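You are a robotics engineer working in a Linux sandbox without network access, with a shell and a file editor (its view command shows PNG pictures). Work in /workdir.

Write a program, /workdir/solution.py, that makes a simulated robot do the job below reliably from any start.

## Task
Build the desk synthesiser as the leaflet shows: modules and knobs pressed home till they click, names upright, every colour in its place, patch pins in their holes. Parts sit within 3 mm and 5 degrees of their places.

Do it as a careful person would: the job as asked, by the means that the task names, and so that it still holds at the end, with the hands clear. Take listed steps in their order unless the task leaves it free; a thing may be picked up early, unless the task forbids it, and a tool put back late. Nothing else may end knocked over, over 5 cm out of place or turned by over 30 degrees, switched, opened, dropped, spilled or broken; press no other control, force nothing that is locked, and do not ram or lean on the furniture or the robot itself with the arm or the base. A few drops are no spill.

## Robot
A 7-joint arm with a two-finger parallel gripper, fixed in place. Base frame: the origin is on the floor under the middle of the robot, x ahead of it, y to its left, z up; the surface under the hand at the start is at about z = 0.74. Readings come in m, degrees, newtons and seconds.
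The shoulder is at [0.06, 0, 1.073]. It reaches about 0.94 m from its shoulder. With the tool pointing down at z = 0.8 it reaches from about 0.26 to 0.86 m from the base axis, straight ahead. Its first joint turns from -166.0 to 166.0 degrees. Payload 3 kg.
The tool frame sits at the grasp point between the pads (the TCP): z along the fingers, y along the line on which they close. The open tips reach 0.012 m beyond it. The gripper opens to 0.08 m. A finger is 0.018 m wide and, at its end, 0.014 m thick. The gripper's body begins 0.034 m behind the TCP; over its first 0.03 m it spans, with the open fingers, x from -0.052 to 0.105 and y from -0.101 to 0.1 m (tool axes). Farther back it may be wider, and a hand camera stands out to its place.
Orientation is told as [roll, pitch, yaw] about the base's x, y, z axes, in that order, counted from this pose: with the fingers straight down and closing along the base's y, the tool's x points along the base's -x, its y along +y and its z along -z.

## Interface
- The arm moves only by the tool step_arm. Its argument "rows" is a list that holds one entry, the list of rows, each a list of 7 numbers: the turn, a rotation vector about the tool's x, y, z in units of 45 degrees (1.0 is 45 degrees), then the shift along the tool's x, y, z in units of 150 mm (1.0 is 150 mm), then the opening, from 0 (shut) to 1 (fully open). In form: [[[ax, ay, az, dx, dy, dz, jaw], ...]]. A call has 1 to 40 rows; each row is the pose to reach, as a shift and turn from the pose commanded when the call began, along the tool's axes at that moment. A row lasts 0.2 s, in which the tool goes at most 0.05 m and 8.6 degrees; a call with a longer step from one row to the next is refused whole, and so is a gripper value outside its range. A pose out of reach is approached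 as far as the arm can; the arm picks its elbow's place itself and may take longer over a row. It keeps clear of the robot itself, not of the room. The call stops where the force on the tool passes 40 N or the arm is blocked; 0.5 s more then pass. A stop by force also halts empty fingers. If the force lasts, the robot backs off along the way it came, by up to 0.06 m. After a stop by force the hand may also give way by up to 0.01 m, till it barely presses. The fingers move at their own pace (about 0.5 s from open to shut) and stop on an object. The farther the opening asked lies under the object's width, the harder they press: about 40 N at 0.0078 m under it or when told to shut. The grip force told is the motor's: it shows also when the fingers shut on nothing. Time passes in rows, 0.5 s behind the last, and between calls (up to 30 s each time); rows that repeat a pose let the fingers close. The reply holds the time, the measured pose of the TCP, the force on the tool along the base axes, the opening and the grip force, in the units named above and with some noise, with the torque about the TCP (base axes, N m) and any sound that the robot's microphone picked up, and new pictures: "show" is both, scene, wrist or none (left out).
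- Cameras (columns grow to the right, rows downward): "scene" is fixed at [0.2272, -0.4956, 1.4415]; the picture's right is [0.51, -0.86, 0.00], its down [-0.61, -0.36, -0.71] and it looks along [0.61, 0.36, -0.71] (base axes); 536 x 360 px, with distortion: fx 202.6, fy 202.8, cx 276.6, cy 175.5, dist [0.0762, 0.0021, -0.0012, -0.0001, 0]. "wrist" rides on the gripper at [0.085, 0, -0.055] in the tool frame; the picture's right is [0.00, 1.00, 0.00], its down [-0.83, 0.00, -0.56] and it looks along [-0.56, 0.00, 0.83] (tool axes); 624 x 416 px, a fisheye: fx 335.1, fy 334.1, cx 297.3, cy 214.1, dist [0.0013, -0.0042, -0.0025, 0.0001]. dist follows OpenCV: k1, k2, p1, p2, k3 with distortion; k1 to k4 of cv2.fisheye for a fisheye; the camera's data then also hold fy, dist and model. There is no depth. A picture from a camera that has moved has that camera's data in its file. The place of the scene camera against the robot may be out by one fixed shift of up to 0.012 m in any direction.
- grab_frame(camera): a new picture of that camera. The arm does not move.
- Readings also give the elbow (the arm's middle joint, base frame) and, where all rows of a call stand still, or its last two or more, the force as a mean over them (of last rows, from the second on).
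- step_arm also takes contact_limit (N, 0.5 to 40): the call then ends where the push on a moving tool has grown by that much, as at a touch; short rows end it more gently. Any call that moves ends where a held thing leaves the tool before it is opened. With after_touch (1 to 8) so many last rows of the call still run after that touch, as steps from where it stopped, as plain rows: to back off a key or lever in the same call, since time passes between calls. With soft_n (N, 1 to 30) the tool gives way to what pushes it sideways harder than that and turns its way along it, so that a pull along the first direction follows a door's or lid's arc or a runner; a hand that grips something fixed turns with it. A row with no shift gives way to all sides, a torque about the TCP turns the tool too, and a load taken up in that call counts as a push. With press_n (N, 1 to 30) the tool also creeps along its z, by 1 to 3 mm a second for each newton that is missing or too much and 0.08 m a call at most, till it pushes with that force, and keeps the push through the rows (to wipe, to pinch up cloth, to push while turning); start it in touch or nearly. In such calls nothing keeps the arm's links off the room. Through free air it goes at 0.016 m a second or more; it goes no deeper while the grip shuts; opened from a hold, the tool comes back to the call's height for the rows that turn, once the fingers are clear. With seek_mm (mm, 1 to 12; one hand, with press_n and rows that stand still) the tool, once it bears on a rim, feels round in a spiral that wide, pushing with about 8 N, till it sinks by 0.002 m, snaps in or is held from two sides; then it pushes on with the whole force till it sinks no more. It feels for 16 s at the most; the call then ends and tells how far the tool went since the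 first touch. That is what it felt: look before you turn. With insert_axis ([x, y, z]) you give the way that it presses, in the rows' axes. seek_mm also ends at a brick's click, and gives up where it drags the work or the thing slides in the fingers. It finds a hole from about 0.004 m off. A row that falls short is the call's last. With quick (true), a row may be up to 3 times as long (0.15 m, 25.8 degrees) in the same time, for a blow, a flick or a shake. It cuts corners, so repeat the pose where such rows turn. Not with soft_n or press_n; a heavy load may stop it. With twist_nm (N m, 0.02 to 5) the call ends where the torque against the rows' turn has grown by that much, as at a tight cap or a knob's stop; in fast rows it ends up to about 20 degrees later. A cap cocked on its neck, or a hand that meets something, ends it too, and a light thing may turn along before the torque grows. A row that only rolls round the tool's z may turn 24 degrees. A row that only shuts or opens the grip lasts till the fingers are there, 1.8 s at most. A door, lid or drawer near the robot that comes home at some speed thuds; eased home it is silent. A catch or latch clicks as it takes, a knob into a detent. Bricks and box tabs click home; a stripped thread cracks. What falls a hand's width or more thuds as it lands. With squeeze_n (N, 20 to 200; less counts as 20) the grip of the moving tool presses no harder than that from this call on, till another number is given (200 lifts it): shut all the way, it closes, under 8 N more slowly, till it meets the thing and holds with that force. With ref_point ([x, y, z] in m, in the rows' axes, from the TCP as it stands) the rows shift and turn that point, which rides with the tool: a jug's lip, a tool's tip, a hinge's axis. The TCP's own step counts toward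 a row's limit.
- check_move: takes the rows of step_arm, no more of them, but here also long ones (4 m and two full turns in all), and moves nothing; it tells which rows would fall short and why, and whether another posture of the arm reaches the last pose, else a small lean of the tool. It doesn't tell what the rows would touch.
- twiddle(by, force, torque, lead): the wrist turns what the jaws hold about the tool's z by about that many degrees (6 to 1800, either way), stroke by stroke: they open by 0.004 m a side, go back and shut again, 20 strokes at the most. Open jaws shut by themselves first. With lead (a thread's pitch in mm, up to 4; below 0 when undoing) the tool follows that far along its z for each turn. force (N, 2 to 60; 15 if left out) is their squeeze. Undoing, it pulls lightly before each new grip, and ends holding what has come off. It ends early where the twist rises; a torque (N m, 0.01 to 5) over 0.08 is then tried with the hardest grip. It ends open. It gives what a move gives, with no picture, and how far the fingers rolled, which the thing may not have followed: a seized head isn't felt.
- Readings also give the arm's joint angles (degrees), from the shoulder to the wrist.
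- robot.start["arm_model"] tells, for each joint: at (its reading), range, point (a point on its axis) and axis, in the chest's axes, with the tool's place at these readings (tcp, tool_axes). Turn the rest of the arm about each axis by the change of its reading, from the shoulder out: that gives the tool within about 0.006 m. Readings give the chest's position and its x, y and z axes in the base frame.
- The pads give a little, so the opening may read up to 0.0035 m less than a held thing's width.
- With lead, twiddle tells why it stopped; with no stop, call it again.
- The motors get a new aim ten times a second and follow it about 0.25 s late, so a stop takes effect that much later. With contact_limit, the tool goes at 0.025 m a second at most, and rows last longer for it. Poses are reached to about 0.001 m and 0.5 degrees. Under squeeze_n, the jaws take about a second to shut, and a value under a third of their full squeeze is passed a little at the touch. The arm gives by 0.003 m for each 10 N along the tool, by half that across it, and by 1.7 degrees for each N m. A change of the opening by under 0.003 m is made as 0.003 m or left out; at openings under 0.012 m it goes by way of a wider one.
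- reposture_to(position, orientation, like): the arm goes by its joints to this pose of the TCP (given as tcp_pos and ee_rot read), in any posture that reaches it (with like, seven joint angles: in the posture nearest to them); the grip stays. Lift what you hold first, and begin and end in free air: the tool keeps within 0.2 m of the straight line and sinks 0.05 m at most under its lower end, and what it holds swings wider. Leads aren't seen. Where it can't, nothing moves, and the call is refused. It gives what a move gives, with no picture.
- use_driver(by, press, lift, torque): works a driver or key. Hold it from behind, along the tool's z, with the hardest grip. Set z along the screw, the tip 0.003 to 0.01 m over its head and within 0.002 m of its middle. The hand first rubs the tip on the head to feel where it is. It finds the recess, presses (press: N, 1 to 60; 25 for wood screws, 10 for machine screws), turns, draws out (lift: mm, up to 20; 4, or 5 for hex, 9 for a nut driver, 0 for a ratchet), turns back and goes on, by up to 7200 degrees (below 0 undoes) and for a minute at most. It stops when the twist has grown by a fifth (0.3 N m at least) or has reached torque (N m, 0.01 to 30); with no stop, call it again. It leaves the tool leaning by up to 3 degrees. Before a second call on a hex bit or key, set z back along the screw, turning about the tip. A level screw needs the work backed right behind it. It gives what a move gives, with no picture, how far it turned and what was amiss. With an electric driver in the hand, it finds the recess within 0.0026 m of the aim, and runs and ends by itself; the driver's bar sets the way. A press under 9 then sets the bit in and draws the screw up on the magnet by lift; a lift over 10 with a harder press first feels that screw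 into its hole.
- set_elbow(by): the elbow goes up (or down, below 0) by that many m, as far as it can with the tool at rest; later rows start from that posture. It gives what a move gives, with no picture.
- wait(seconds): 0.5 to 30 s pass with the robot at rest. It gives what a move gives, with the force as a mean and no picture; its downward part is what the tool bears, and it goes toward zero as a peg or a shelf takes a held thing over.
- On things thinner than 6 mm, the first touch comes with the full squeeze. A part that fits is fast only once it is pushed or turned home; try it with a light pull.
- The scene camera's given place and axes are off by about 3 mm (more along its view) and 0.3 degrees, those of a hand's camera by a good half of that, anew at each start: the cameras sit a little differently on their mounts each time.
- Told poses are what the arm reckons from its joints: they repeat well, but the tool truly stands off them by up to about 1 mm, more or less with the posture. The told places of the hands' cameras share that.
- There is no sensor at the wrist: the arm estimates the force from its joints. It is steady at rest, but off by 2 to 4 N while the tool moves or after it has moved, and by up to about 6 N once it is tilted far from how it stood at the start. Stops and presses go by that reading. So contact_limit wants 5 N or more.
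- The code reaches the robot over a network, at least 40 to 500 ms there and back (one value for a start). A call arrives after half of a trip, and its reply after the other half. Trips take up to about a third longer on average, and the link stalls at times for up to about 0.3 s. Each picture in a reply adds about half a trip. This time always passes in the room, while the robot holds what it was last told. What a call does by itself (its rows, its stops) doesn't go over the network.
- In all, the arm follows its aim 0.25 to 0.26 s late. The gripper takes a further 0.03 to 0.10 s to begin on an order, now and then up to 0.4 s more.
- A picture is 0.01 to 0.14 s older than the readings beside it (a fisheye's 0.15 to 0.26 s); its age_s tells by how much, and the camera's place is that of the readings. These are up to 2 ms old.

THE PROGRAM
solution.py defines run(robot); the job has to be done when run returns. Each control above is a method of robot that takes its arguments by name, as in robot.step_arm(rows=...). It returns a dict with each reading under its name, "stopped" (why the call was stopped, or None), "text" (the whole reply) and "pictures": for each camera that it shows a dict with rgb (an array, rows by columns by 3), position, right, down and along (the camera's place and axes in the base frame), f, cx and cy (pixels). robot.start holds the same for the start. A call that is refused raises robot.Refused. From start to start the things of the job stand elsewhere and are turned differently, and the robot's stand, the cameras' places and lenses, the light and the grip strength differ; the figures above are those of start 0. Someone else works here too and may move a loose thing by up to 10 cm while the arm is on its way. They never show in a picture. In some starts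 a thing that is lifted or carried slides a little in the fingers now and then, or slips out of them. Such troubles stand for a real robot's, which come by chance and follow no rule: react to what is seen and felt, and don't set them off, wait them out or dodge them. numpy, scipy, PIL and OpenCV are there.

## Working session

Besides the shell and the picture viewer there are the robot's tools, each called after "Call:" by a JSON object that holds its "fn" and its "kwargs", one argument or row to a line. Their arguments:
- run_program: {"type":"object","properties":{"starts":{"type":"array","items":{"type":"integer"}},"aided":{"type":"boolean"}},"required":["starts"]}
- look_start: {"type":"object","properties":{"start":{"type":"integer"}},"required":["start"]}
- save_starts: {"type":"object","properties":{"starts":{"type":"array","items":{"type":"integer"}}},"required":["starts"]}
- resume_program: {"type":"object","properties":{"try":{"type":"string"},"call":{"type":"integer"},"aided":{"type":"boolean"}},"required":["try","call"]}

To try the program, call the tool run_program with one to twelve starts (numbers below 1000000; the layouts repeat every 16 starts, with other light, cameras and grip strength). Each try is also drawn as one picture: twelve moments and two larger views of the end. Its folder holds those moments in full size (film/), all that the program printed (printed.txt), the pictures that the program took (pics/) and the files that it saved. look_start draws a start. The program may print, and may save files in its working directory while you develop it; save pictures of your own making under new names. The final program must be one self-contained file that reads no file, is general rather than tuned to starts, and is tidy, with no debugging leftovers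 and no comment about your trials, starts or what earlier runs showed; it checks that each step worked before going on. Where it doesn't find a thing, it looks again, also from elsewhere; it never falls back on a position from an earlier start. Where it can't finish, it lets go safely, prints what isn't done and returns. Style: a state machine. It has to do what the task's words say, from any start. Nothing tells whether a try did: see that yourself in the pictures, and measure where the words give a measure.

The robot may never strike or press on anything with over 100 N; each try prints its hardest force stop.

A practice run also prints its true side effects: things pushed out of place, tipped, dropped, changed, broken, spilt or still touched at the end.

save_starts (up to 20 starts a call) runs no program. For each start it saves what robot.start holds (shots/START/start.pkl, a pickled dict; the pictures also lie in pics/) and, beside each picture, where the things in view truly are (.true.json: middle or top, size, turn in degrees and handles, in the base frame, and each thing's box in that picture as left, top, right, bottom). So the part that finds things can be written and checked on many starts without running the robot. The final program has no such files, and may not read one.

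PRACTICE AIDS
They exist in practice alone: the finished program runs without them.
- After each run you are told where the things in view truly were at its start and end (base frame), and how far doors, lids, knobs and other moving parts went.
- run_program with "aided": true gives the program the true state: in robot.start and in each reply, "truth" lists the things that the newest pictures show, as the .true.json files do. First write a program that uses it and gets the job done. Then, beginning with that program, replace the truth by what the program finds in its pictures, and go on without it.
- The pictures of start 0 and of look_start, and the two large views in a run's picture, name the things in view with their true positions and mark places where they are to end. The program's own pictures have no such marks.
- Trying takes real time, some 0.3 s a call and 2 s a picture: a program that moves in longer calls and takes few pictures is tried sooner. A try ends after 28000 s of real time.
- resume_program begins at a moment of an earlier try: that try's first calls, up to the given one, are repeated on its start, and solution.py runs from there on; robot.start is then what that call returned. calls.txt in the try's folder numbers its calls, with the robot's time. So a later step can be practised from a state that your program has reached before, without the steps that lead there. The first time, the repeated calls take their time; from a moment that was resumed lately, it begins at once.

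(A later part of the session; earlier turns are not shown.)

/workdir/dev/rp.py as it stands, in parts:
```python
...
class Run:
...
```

View /workdir/runs/016_start35/film.png

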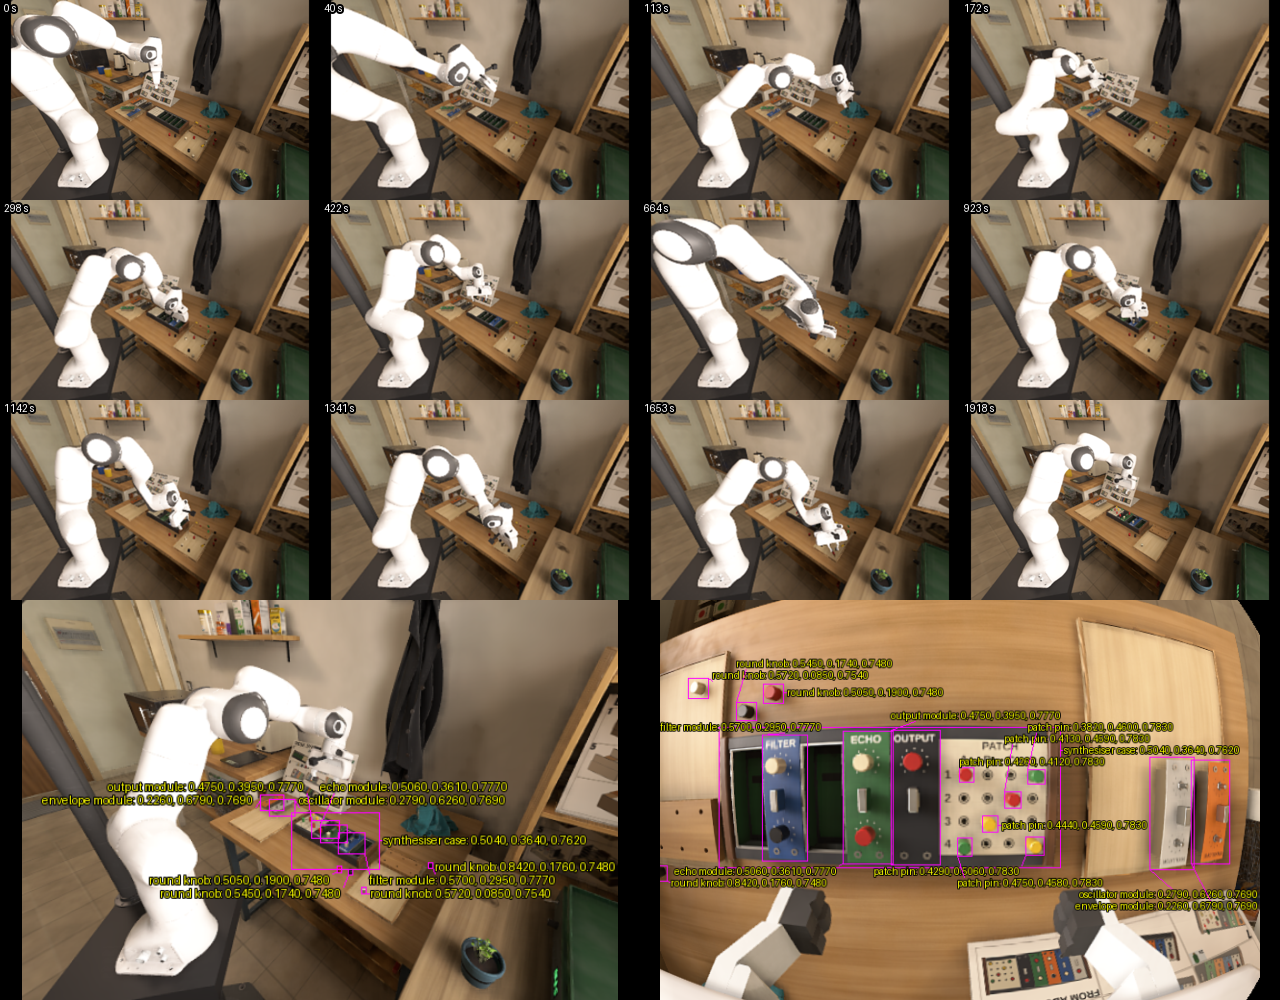

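```bash
cd /workdir/dev && cat > a.py <<'E'
from rp import *
R=Run('016_start35')
for n in list(range(80,88)):
    c=R.calls[n]; r=c[2]
    print(n,c[0],{k:v for k,v in c[1].items() if k not in('rows','show')},np.round(c[1]['rows'][0][-1],4) if 'rows' in c[1] else '',r['tcp_pos'],r['ee_rot'],r['wrist_force'],r['moment'])
print(R.calls[82][2]['text']);print(R.calls[83][2]['text']);print(R.calls[84][2]['text'])
E
python3 a.py; cd ..; awk '/^insert/{f=1} /^check|^set_down|^inspect/{f=0} f||/^  grasp/' runs/016_start35/log.txt | cut -c1-150 | sed 's/stopped in row.*//' | sed -n 9,130p
```

```text
80 step_arm {} [ 0.0022 -0.      0.      0.      0.0002 -0.12    0.    ] [0.2273, 0.466, 0.8071] [-0.3, -0.2, -135.1] [-0.1, 0.3, -1.6] [-0.14, -0.05, -0.2]
81 step_arm {} [-0.007  -0.0103 -3.9708  0.8166  2.4243 -0.1749  0.    ] [0.5713, 0.2961, 0.8322] [0.0, -0.1, 44.0] [-0.3, 0.2, 1.0] [-0.07, 0.03, -0.08]
82 step_arm {'contact_limit': 8.0} [ 0.      0.0022  0.0092  0.0081 -0.0042  0.2247  0.    ] [0.5712, 0.2958, 0.8214] [0.0, -0.1, 43.5] [-1.3, 0.7, 1.7] [-0.3, 0.0, -0.02]
83 step_arm {'press_n': 10.0, 'insert_axis': [0.001745328365898309, 1.5496774106282118e-21, 0.9999984769132877], 'seek_mm': 5} [0. 0. 0. 0. 0. 0. 0.] [0.5662, 0.2915, 0.8091] [-0.1, -3.1, 43.6] [-0.5, 0.6, 2.4] [-0.24, -0.1, -0.11]
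84 step_arm {'press_n': 28.0, 'insert_axis': [0.05407881298477529, 0.0017427743751099805, 0.9985351494682775]} [0. 0. 0. 0. 0. 0. 0.] [0.569, 0.2934, 0.7959] [-0.2, -3.5, 43.6] [-0.3, 1.7, 19.5] [-0.34, 0.07, -0.12]
85 step_arm {} [ 0.      0.      0.     -0.0012 -0.0001 -0.0198  0.    ] [0.569, 0.2934, 0.7959] [-0.2, -3.5, 43.6] [4.4, 3.5, 11.7] [-0.34, 0.01, -0.1]
86 step_arm {} [0.  0.  0.  0.  0.  0.  0.2] [0.569, 0.2934, 0.7959] [-0.2, -3.5, 43.6] [-0.3, 0.7, 1.7] [-0.29, -0.08, -0.08]
87 step_arm {} [-0.0044 -0.      0.0003 -0.0142 -0.0008 -0.2329  0.2   ] [0.5659, 0.2909, 0.8251] [0.2, -3.2, 43.6] [0.2, 1.4, -0.7] [-0.21, 0.11, -0.19]
clock: 291.3
tcp_pos: [0.5712, 0.2958, 0.8214]
ee_rot: [0.0, -0.1, 43.5]
wrist_force: [-1.3, 0.7, 1.7]
moment: [-0.3, 0.0, -0.02]
grip_width: 0.0086
finger_force: 32.2
joint angles: [19.4, 29.8, 10.4, 118.1, -9.4, 32.7, -7.1]
elbow: [0.2701, 0.09, 1.3069]
joints allow a turn about the tool's z of: [170.0, -230.0]
chest position: [-0.0, 0.0001, 1.0731]
chest axes: [[1.0, 0.0, 0.0], [0.0, 1.0, 0.0], [0.0, 0.0, 1.0]]
stopped in row 4: the force on the tool changed by as much as was asked; the commanded pose now lies on the row's line, as far along as the tool got
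clock: 295.4
tcp_pos: [0.5662, 0.2915, 0.8091]
ee_rot: [-0.1, -3.1, 43.6]
wrist_force: [-0.5, 0.6, 2.4]
mean force: [-2.88, -1.39, 7.69]
moment: [-0.24, -0.1, -0.11]
grip_width: 0.0086
finger_force: 33.4
joint angles: [19.0, 30.0, 10.2, 121.5, -9.9, 26.2, -7.2]
elbow: [0.271, 0.088, 1.3059]
joints allow a turn about the tool's z of: [170.0, -230.0]
the tool went since the first touch: [-0.0048, -0.0042, -0.0117]
chest position: [-0.0, 0.0001, 1.0731]
chest axes: [[1.0, 0.0, 0.0], [0.0, 1.0, 0.0], [0.0, 0.0, 1.0]]
stopped in row 3: it sank and bears again, or is held from two sides; the commanded pose is now the measured one
clock: 297.2
tcp_pos: [0.569, 0.2934, 0.7959]
ee_rot: [-0.2, -3.5, 43.6]
wrist_force: [-0.3, 1.7, 19.5]
mean force: [-0.68, 1.2, 14.36]
moment: [-0.34, 0.07, -0.12]
grip_width: 0.0086
finger_force: 33.2
joint angles: [19.4, 32.1, 9.7, 120.5, -10.4, 24.7, -6.7]
elbow: [0.2792, 0.0921, 1.2969]
joints allow a turn about the tool's z of: [170.0, -230.0]
chest position: [-0.0004, -0.0, 1.0731]
chest axes: [[1.0, 0.0, 0.0004], [0.0, 1.0, 0.0002], [-0.0004, -0.0002, 1.0]]
heard: snap
    #87 step n3  t301 [0.5659, 0.2909, 0.8251] F[0.2, 1.4, -0.7] w0.0156  
  grasp [0.1592 0.5465 0.7878] yaw 172 tilt 0.0 open 0.019 c[0.    0.    0.015] lean 90 v2.54 -> [0.5081 0.3606 0.782 ]
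  grasp [0.1746 0.4898 0.7877] yaw 179 tilt 0.0 open 0.019 c[0.    0.    0.015] lean 90 v2.57 -> [0.5081 0.3606 0.782 ]
insert [echo module try 3]
    #215 step n17  t730 [0.5083, 0.3601, 0.832] F[0.5, 0.1, 0.4] w0.0086  
    #216 step n7 contact_limit=8.0 t732 [0.5077, 0.361, 0.7985] F[-0.4, 1.8, 1.6] w0.0086  
    #217 step n6 press_n=28.0 t734 [0.5076, 0.3616, 0.7951] F[-7.1, -3.5, 27.3] w0.0086  heard: snap
    #218 step n1  t735 [0.5076, 0.3616, 0.7951] F[-3.8, -1.0, 15.4] w0.0086  
    #219 step n2  t736 [0.5076, 0.3616, 0.7951] F[0.9, 0.2, 3.2] w0.0156  
    #220 step n3  t738 [0.5076, 0.361, 0.8235] F[-0.2, 1.1, 0.1] w0.0156  
  grasp [0.3344 0.5725 0.7884] yaw 45 tilt 0.0 open 0.019 c[0.    0.    0.015] lean 90 v2.47 -> [0.4772 0.3934 0.782 ]
insert [output module try 1]
    #229 step n31  t765 [0.4781, 0.394, 0.8322] F[0.5, 0.9, 1.0] w0.0086  
    #230 step n7 contact_limit=8.0 t767 [0.4776, 0.3937, 0.8213] F[0.3, 0.5, 1.9] w0.0086 
    #231 step n3 press_n=10.0 seek_mm=5 t772 [0.4745, 0.3927, 0.7976] F[0.1, 0.4, 2.4] w0.0086 
    #232 step n6 press_n=28.0 t774 [0.4742, 0.3931, 0.7954] F[-7.5, -6.1, 25.8] w0.0086  heard: snap
    #233 step n1  t774 [0.4742, 0.3931, 0.7954] F[-5.2, -4.3, 18.1] w0.0086  
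    #234 step n2  t776 [0.4741, 0.393, 0.7954] F[0.3, 0.2, 2.5] w0.0156  
    #235 step n3  t777 [0.4746, 0.3924, 0.8234] F[0.4, 0.7, 0.1] w0.0156  
  grasp [0.7416 0.0931 0.762 ] yaw 90 tilt 0.0 open 0.026 c[ 0.     -0.      0.0075] lean -0 v2.56 -> [0.5464 0.2708 0.7929]
insert [upper knob of the filter module try 1]
    #244 step n14  t800 [0.5468, 0.2713, 0.8182] F[1.0, 2.2, 2.1] w0.0148  
    #245 step n4 contact_limit=8.0 t802 [0.547, 0.2712, 0.8104] F[-1.1, -0.3, 2.7] w0.0148 
    #246 step n3 press_n=10.0 seek_mm=5 t807 [0.5452, 0.2703, 0.8008] F[0.1, -0.7, 4.5] w0.0148 
    #247 step n6 press_n=28.0 t809 [0.5452, 0.2708, 0.7955] F[-5.7, -2.5, 23.9] w0.0144  heard: snap
    #248 step n1  t810 [0.5452, 0.2708, 0.7954] F[-2.5, 0.6, 16.2] w0.0144  
    #249 step n2  t812 [0.5452, 0.2707, 0.7954] F[1.0, 0.8, 3.0] w0.0226  
    #250 step n3  t813 [0.5456, 0.2698, 0.8254] F[0.6, 1.2, -1.0] w0.0226  
  grasp [ 0.6215 -0.0018  0.762 ] yaw 0 tilt 0.0 open 0.026 c[0.     0.     0.0075] lean -0 v2.56 -> [0.5463 0.2709 0.7929]
insert [upper knob of the filter module try 2]
    #262 step n18  t850 [0.5466, 0.2716, 0.8177] F[-0.6, 1.3, 2.1] w0.0148  
    #263 step n4 contact_limit=8.0 t851 [0.5466, 0.2716, 0.8175] F[-0.3, 1.2, 3.9] w0.0148 
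    #264 step n3 press_n=10.0 seek_mm=5 t868 [0.5515, 0.2734, 0.8174] F[-2.6, 4.0, 6.8] w0.0148  the tool went since the first touch: [0.0049, 0.0019,
    #265 step n2  t869 [0.5522, 0.2719, 0.8294] F[1.0, 0.2, -0.7] w0.0148  
  grasp [0.5719 0.0827 0.762 ] yaw 30 tilt 0.0 open 0.026 c[-0.0016  0.      0.0075] lean -0 v2.55 -> [0.5461 0.2708 0.7929]
insert [upper knob of the filter module try 3]
    #277 step n14  t905 [0.5467, 0.2701, 0.8176] F[0.6, 0.7, 3.9] w0.0148  
    #278 step n4 contact_limit=8.0 t906 [0.5467, 0.27, 0.8174] F[0.2, 0.7, 5.2] w0.0148 
    #279 step n3 press_n=10.0 seek_mm=5 t924 [0.5519, 0.2718, 0.8172] F[-1.9, 4.7, 10.5] w0.0144  the tool went since the first touch: [0.005, 0.0019,
    #280 step n1  t924 [0.5521, 0.2714, 0.8172] F[-1.4, 4.5, 8.2] w0.0144  
    #281 step n2  t926 [0.5523, 0.2694, 0.8303] F[0.4, 1.0, -0.7] w0.0144  
  grasp [0.5734 0.0845 0.762 ] yaw 0 tilt 0.0 open 0.026 c[0.     0.     0.0075] lean -0 v2.56 -> [0.5463 0.2709 0.7929]
insert [upper knob of the filter module try 4]
    #295 step n18  t972 [0.5457, 0.2705, 0.8175] F[0.2, 0.8, 2.1] w0.0144  
    #296 step n4 contact_limit=8.0 t973 [0.5457, 0.2704, 0.8173] F[-0.1, 1.2, 2.9] w0.0144 
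    #297 step n3 press_n=10.0 seek_mm=5 t990 [0.5448, 0.2762, 0.8174] F[-3.8, -0.3, 10.1] w0.0144  the tool went since the first touch: [-0.001, 0.005
    #298 step n1  t991 [0.5448, 0.2762, 0.8174] F[-2.3, 0.1, 7.7] w0.0144  
    #299 step n2  t992 [0.5454, 0.2743, 0.8301] F[0.7, 0.9, -0.4] w0.0144  
  grasp [0.5736 0.083  0.762 ] yaw 30 tilt 0.0 open 0.026 c[-0.0016  0.      0.0075] lean -0 v2.55 -> [0.5459 0.2711 0.7929]
insert [upper knob of the filter module try 5]
    #314 step n14  t1038 [0.5459, 0.2693, 0.8176] F[0.7, 0.3, 4.0] w0.0148  
    #315 step n4 contact_limit=8.0 t1039 [0.5459, 0.2693, 0.8176] F[0.7, 0.3, 1.7] w0.0148 
    #316 step n3 press_n=10.0 seek_mm=5 t1056 [0.5448, 0.2746, 0.8174] F[-4.1, -3.0, 10.8] w0.0148  the tool went since the first touch: [-0.0013, 0.0
    #317 step n1  t1057 [0.5451, 0.2748, 0.8174] F[-3.4, -2.2, 8.8] w0.0148  
    #318 step n2  t1058 [0.5455, 0.2744, 0.8311] F[-0.1, 1.4, -0.6] w0.0148  
  grasp [0.573  0.0826 0.762 ] yaw 30 tilt 0.0 open 0.026 c[-0.0016  0.      0.0075] lean -0 v2.55 -> [0.546  0.2711 0.7929]
insert [upper knob of the filter module try 6]
    #332 step n14  t1099 [0.5454, 0.2696, 0.8176] F[0.3, 1.9, 2.7] w0.0152  
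    #333 step n4 contact_limit=8.0 t1100 [0.5455, 0.2696, 0.8172] F[-0.2, 1.7, 2.7] w0.0152 
    #334 step n3 press_n=10.0 seek_mm=5 t1117 [0.543, 0.2745, 0.8172] F[-3.4, -2.0, 9.0] w0.0152  the tool went since the first touch: [-0.0028, 0.005
    #335 step n2  t1118 [0.5444, 0.2754, 0.8289] F[0.7, -0.4, 0.2] w0.0152  
  grasp [0.5741 0.084  0.762 ] yaw 0 tilt 0.0 open 0.026 c[0.     0.     0.0075] lean -0 v2.56 -> [0.5463 0.2711 0.7929]
insert [upper knob of the filter module try 7]
    #349 step n18  t1159 [0.5464, 0.2715, 0.8169] F[1.1, 1.8, 2.9] w0.0152  
    #350 step n4 contact_limit=8.0 t1160 [0.5467, 0.2714, 0.8168] F[-1.0, 0.2, 2.6] w0.0152 
    #351 step n3 press_n=10.0 seek_mm=5 t1177 [0.5431, 0.2753, 0.8166] F[-3.0, -0.7, 9.0] w0.0152  the tool went since the first touch: [-0.0036, 0.00
    #352 step n2  t1178 [0.5437, 0.2752, 0.8291] F[0.2, 1.4, 0.4] w0.0152  
  grasp [0.5724 0.0827 0.762 ] yaw 30 tilt 0.0 open 0.026 c[-0.0016  0.      0.0075] lean -0 v2.55 -> [0.5461 0.2711 0.7929]
insert [upper knob of the filter module try 8]
    #367 step n14  t1227 [0.5461, 0.2695, 0.8173] F[-1.4, 0.1, 4.6] w0.0148  
    #368 step n4 contact_limit=8.0 t1228 [0.5463, 0.2695, 0.8173] F[-3.1, -0.1, 7.5] w0.0148 
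    #369 step n3 press_n=10.0 seek_mm=5 t1245 [0.544, 0.2748, 0.8172] F[-2.9, -1.5, 8.2] w0.0148  the tool went since the first touch: [-0.0023, 0.005
    #370 step n2  t1246 [0.5446, 0.2746, 0.8297] F[-0.4, 0.7, -1.3] w0.0148  
  grasp [0.5735 0.0834 0.762 ] yaw 30 tilt 0.0 open 0.026 c[-0.0016  0.      0.0075] lean -0 v2.55 -> [0.5459 0.2713 0.7929]
insert [upper knob of the filter module try 9]
    #384 step n14  t1290 [0.5447, 0.27, 0.8179] F[-0.4, 1.9, 2.9] w0.0148  
    #385 step n4 contact_limit=8.0 t1291 [0.545, 0.2696, 0.817] F[0.4, 1.3, 1.7] w0.0148 
    #386 step n3 press_n=10.0 seek_mm=5 t1308 [0.5427, 0.2752, 0.8167] F[-4.5, -2.8, 9.8] w0.0148  the tool went since the first touch: [-0.0024, 0.00
    #387 step n2  t1309 [0.5432, 0.2757, 0.8289] F[-1.0, 1.0, -0.2] w0.0148  
  grasp [0.5737 0.0835 0.762 ] yaw 30 tilt 0.0 open 0.026 c[-0.0016  0.      0.0075] lean -0 v2.55 -> [0.5462 0.2713 0.7929]
insert [upper knob of the filter module try 10]
    #401 step n14  t1349 [0.5461, 0.269, 0.817] F[-0.2, 0.9, 2.3] w0.0152  
    #402 step n4 contact_limit=8.0 t1350 [0.546, 0.269, 0.817] F[-0.9, 1.6, 1.8] w0.0152 
    #403 step n3 press_n=10.0 seek_mm=5 t1367 [0.5447, 0.2742, 0.8168] F[-3.4, -1.4, 8.8] w0.0152  the tool went since the first touch: [-0.0013, 0.00
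    #404 step n2  t1368 [0.5452, 0.2745, 0.8297] F[-0.2, 0.4, -0.4] w0.0152  
  grasp [0.6072 0.0385 0.762 ] yaw 0 tilt 0.0 open 0.026 c[0.     0.     0.0075] lean -0 v2.56 -> [0.5954 0.3178 0.7929]
insert [lower knob of the filter module try 1]
    #418 step n15  t1408 [0.596, 0.3178, 0.8178] F[-1.2, 1.2, 1.6] w0.0152  
    #419 step n4 contact_limit=8.0 t1409 [0.5955, 0.3179, 0.8022] F[0.2, 1.7, 2.7] w0.0152  
    #420 step n6 press_n=28.0 t1411 [0.5968, 0.3177, 0.7964] F[-3.8, -2.6, 24.9] w0.0148  heard: snap
    #421 step n1  t1412 [0.5968, 0.3177, 0.7964] F[0.0, 1.2, 16.2] w0.0148  
    #422 step n2  t1414 [0.5968, 0.3177, 0.7964] F[0.0, 1.9, 1.8] w0.023  
    #423 step n3  t1415 [0.595, 0.3172, 0.8245] F[-0.1, 0.9, -0.5] w0.023  
  grasp [0.6131 0.1341 0.762 ] yaw 0 tilt 0.0 open 0.026 c[0.     0.     0.0075] lean -0 v2.56 -> [0.4836 0.3371 0.7929]
insert [upper knob of the echo module try 1]
    #431 step n13  t1443 [0.483, 0.3375, 0.8177] F[-1.2, 0.4, 1.4] w0.0148  
    #432 step n4 contact_limit=8.0 t1444 [0.4838, 0.3372, 0.8019] F[-0.3, 0.9, 2.8] w0.0148  
    #433 step n6 press_n=28.0 t1446 [0.4849, 0.3376, 0.7966] F[-5.5, -1.7, 25.9] w0.0148  heard: snap
    #434 step n1  t1447 [0.4849, 0.3376, 0.7966] F[-3.0, 0.5, 16.5] w0.0144  
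    #435 step n2  t1449 [0.4849, 0.3376, 0.7966] F[-1.7, 1.7, 3.1] w0.0226  
    #436 step n3  t1450 [0.4841, 0.3373, 0.8255] F[-1.0, 0.4, 0.3] w0.0226  
  grasp [0.6729 0.1379 0.762 ] yaw 0 tilt 0.0 open 0.026 c[0.     0.     0.0075] lean -0 v2.56 -> [0.5329 0.3836 0.7929]
insert [lower knob of the echo module try 1]
    #445 step n15  t1480 [0.5339, 0.3837, 0.8178] F[-0.6, 1.1, 0.5] w0.0148  
    #446 step n4 contact_limit=8.0 t1481 [0.5331, 0.3841, 0.8104] F[-0.3, 0.7, 0.8] w0.0148 
    #447 step n3 press_n=10.0 seek_mm=5 t1488 [0.5325, 0.3837, 0.8016] F[-0.6, 2.9, 2.0] w0.0148 
    #448 step n6 press_n=28.0 t1490 [0.5333, 0.3842, 0.7964] F[-5.0, -2.6, 25.4] w0.0148  heard: snap
    #449 step n1  t1491 [0.5334, 0.3842, 0.7964] F[-2.2, -0.4, 16.9] w0.0148  
    #450 step n2  t1492 [0.5334, 0.3842, 0.7965] F[-0.5, 1.0, 1.2] w0.0226  
    #451 step n3  t1494 [0.5324, 0.3835, 0.8245] F[-1.8, 0.9, 0.4] w0.0226  
  grasp [0.814  0.1099 0.7571] yaw 285 tilt -8.0 open 0.026 c[-0.0004 -0.      0.0088] lean -8 v2.34 -> [0.4524 0.3702 0.7929]
insert [upper knob of the output module try 1]
    #459 step n40  t1530 [0.4994, 0.3394, 0.8401] F[0.4, -0.3, 1.3] w0.0152  
    #460 step n8  t1533 [0.4532, 0.3712, 0.818] F[-1.5, 0.8, 0.8] w0.0152  
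    #461 step n3 contact_limit=8.0 t1534 [0.4537, 0.3708, 0.8121] F[-0.9, 0.9, 2.9] w0.0152 
    #462 step n3 press_n=10.0 seek_mm=5 t1540 [0.4514, 0.3715, 0.8022] F[-0.3, 1.3, 1.5] w0.0148 
    #463 step n6 press_n=28.0 t1542 [0.4523, 0.3725, 0.7958] F[-3.4, -2.6, 22.3] w0.0148  heard: snap
    #464 step n1  t1542 [0.4523, 0.3725, 0.7954] F[-0.8, -0.2, 13.8] w0.0148  
    #465 step n2  t1544 [0.4523, 0.3724, 0.7954] F[-0.9, 0.0, 3.3] w0.0226  
    #466 step n3  t1545 [0.4515, 0.3714, 0.8254] F[-1.8, 1.9, 0.2] w0.0226  
  grasp [0.7894 0.0712 0.7538] yaw -21 tilt -8.0 open 0.043 c[0.0041 0.0065 0.0063] lean -8 v2.10 -> None
  grasp [0.6449 0.1202 0.7616] yaw 71 tilt -32.0 open 0.022 c[-0.0001  0.      0.0119] lean 51 v1.94 -> [0.4288 0.4123 0.79  ]
```

```bash
cd /workdir/dev && cat t_parts.py t_plan.py | head -90; cat data.py | head -40
```

```text
from ds import *
from multiprocessing import Pool
cv2.setNumThreads(1)
def one(s):
    t0=time.time(); V=wviews(s,'sur'); tray=Frame(*TRAY[s]); P=[]
    S=part_seeds(V,tray,(0.26,0.26))
    for col,seed in S:
        W=[v for v in V if v.sees(seed+0.015*heading(np.arange(0,360,60))).all()]
        W=sorted(W,key=lambda v:np.linalg.norm(v.position-seed))[:2]
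        if len(W)<2: continue
        p=fit_part(W,col,seed); p.W=[v.name for v in W]; p.tip=0
        if p.kind=='pin':
            p.tip=tip_lead(W,p)
            if p.tip<0: p.axis=-p.axis
        P.append(p)
    return P,time.time()-t0
if __name__=='__main__':
    R=Pool(2).map(one,range(16)); pickle.dump(R,open('parts.pkl','wb'))
    for s,(P,t) in enumerate(R):
        print(s,round(t),' | '.join(col[:3]+' '+' '.join(f"{p.kind[0]}{'S' if p.standing else 'L'}{int(p.quality*100)}" for p in sorted(P,key=lambda p:-p.quality)  if p.colour==col and p.quality>.3) for col in KINDS), len(P))
from ds import *
from multiprocessing import Pool
cv2.setNumThreads(1)
PARTS=pickle.load(open('parts.pkl','rb'))
def seats():
    S=[Seat(n,'module',c,BAYS[i],0) for i,(n,c,k) in enumerate(MODULES)]
    S+=[Seat(f'{n}{j}','knob',col,BAYS[i],SHAFTS[j]) for i,(n,c,k) in enumerate(MODULES) for j,col in enumerate(k)]
    S+=[Seat(h,'pin',c,*HOLES[4*'ABCD'.index(h[0])+int(h[1])-1]) for c,h in PINS]
    return S
def setup(s):
    K=Kinematics(pickle.load(open(f'../shots/{s}/start.pkl','rb'))); room=Room(); room.case=Frame(*CAL[s][1]); room.tray=Frame(*TRAY[s])
    for n,c,_ in MODULES:
        t=[t for t in truth(s) if n in t['name']][0]; room.loose.append(Part('module',c,np.array(t['centre'])+.005*UP,heading(t['yaw']+90),way_known=True))
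    for p in sorted(PARTS[s][0],key=lambda p:-p.quality):
        lim={'cream':.43,'black':.5}.get(p.colour,.6)
        if p.quality<lim or room.case.covers(p.centre,CASE_HALF) or not DESK-.003<p.foot<room.ground_under(p.centre)+.006 or any(np.linalg.norm(p.centre-o.centre)<.01 for o in room.loose): continue
        g=room.ground_under(p.centre)
        if abs(p.foot-g)<.0025: p.centre[2]-=p.foot-g
        if p.standing: p.axis=-UP if p.kind=='knob' or p.foot>.758 else UP
        p.way_known=True; room.loose.append(p)
    room.chart(views(s,'over cal sur mod',CAL[s][0]))
    return K,room
def one(s):
    K,room=setup(s); out=[]; t0=time.time()
    for seat in seats():
        C=[p for p in room.loose if p.kind==seat.kind and p.colour==seat.colour]
        if not C: room.fitted.append(seat); out.append('-'); continue
        p=C[0]; txt=''
        for it in range(6):
            pl=Planner(K,room,p); G=pl.grasps(p)
            if (not G or G[0].value<1) and p.kind!='module' and not p.standing: G=sorted([g for k in (0,-12,12,-24,24) for g in pl.grasps(p,k)],key=lambda g:-g.value); txt+='k'
            d=pl.direct(G,seat.part(room.case))
            if d and (d.value>1.3 or 'v' in txt or p.kind=='module'):
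                f=pl.fitting(d,seat.part(room.case)); txt+=f'D{d.pose.tilt:.0f}v{d.value:.1f}w{f[1]:.1f}'; break
            g=pl.indirect(G,p) if p.kind!='module' else None
            if (not g or g.value<.8) and p.kind!='module' and not p.standing:
                r=pl.rolling(p)
                if r: p.centre=p.centre+r[1]/2; txt+=f'R{r[0].tilt:.0f}/{np.linalg.norm(r[1])*500:.0f}>'; continue
            if not g: txt+=f'FAIL{len(G)}(r{K.radius(p.centre):.2f},{room.tray.local(p.centre).round(3)},{wrap(bearing(p.axis)-room.tray.yaw):.0f},{p.axis[2]:.1f})'; break
            txt+=f"{'E' if abs(g.axis[1])>.5 else 'S'}{g.pose.tilt:.0f}v{g.value:.1f}>"
            q=pl.resting(g,p)[1]; room.loose[room.loose.index(p)]=q; p=q
        room.loose.remove(p); room.fitted.append(seat); out.append(txt)
    return out,time.time()-t0
if __name__=='__main__':
    L=list(map(int,sys.argv[1:])) or range(16)
    for s,(o,t) in zip(L,Pool(2).imap(one,L)):
        print(s,round(t),'M',*[x for x in o[:5] if not x.startswith('D0v2')],'K',*[x for x in o[5:14] if not x.startswith('D0v2') and x!='-'],'P',*o[14:],flush=True)
import glob,os
from geo import *
from scipy.spatial.transform import Rotation as Rot
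DIRS={int(d.split('start')[1])-16:d+'/' for d in glob.glob('/workdir/runs/00[78]_start*')}
def pic(s,n):
    f=DIRS[s]+n+'.pkl'
    return load(f)['pictures']['wrist'] if os.path.exists(f) else None
def truth(s):
    out=[]
    for t in load(DIRS[s]+'truth.pkl'):
        if not any(o['name']==t['name'] and np.linalg.norm(np.subtract(o['centre'],t['centre']))<0.005 for o in out): out.append(t)
    return out
def desk(s):
    o=[t for t in truth(s) if t['name']=='oscillator module'][0]
    a=np.radians(o['yaw']+90); return np.r_[o['centre'][:2],0],np.array([np.cos(a),np.sin(a),0]),np.array([-np.sin(a),np.cos(a),0])
```

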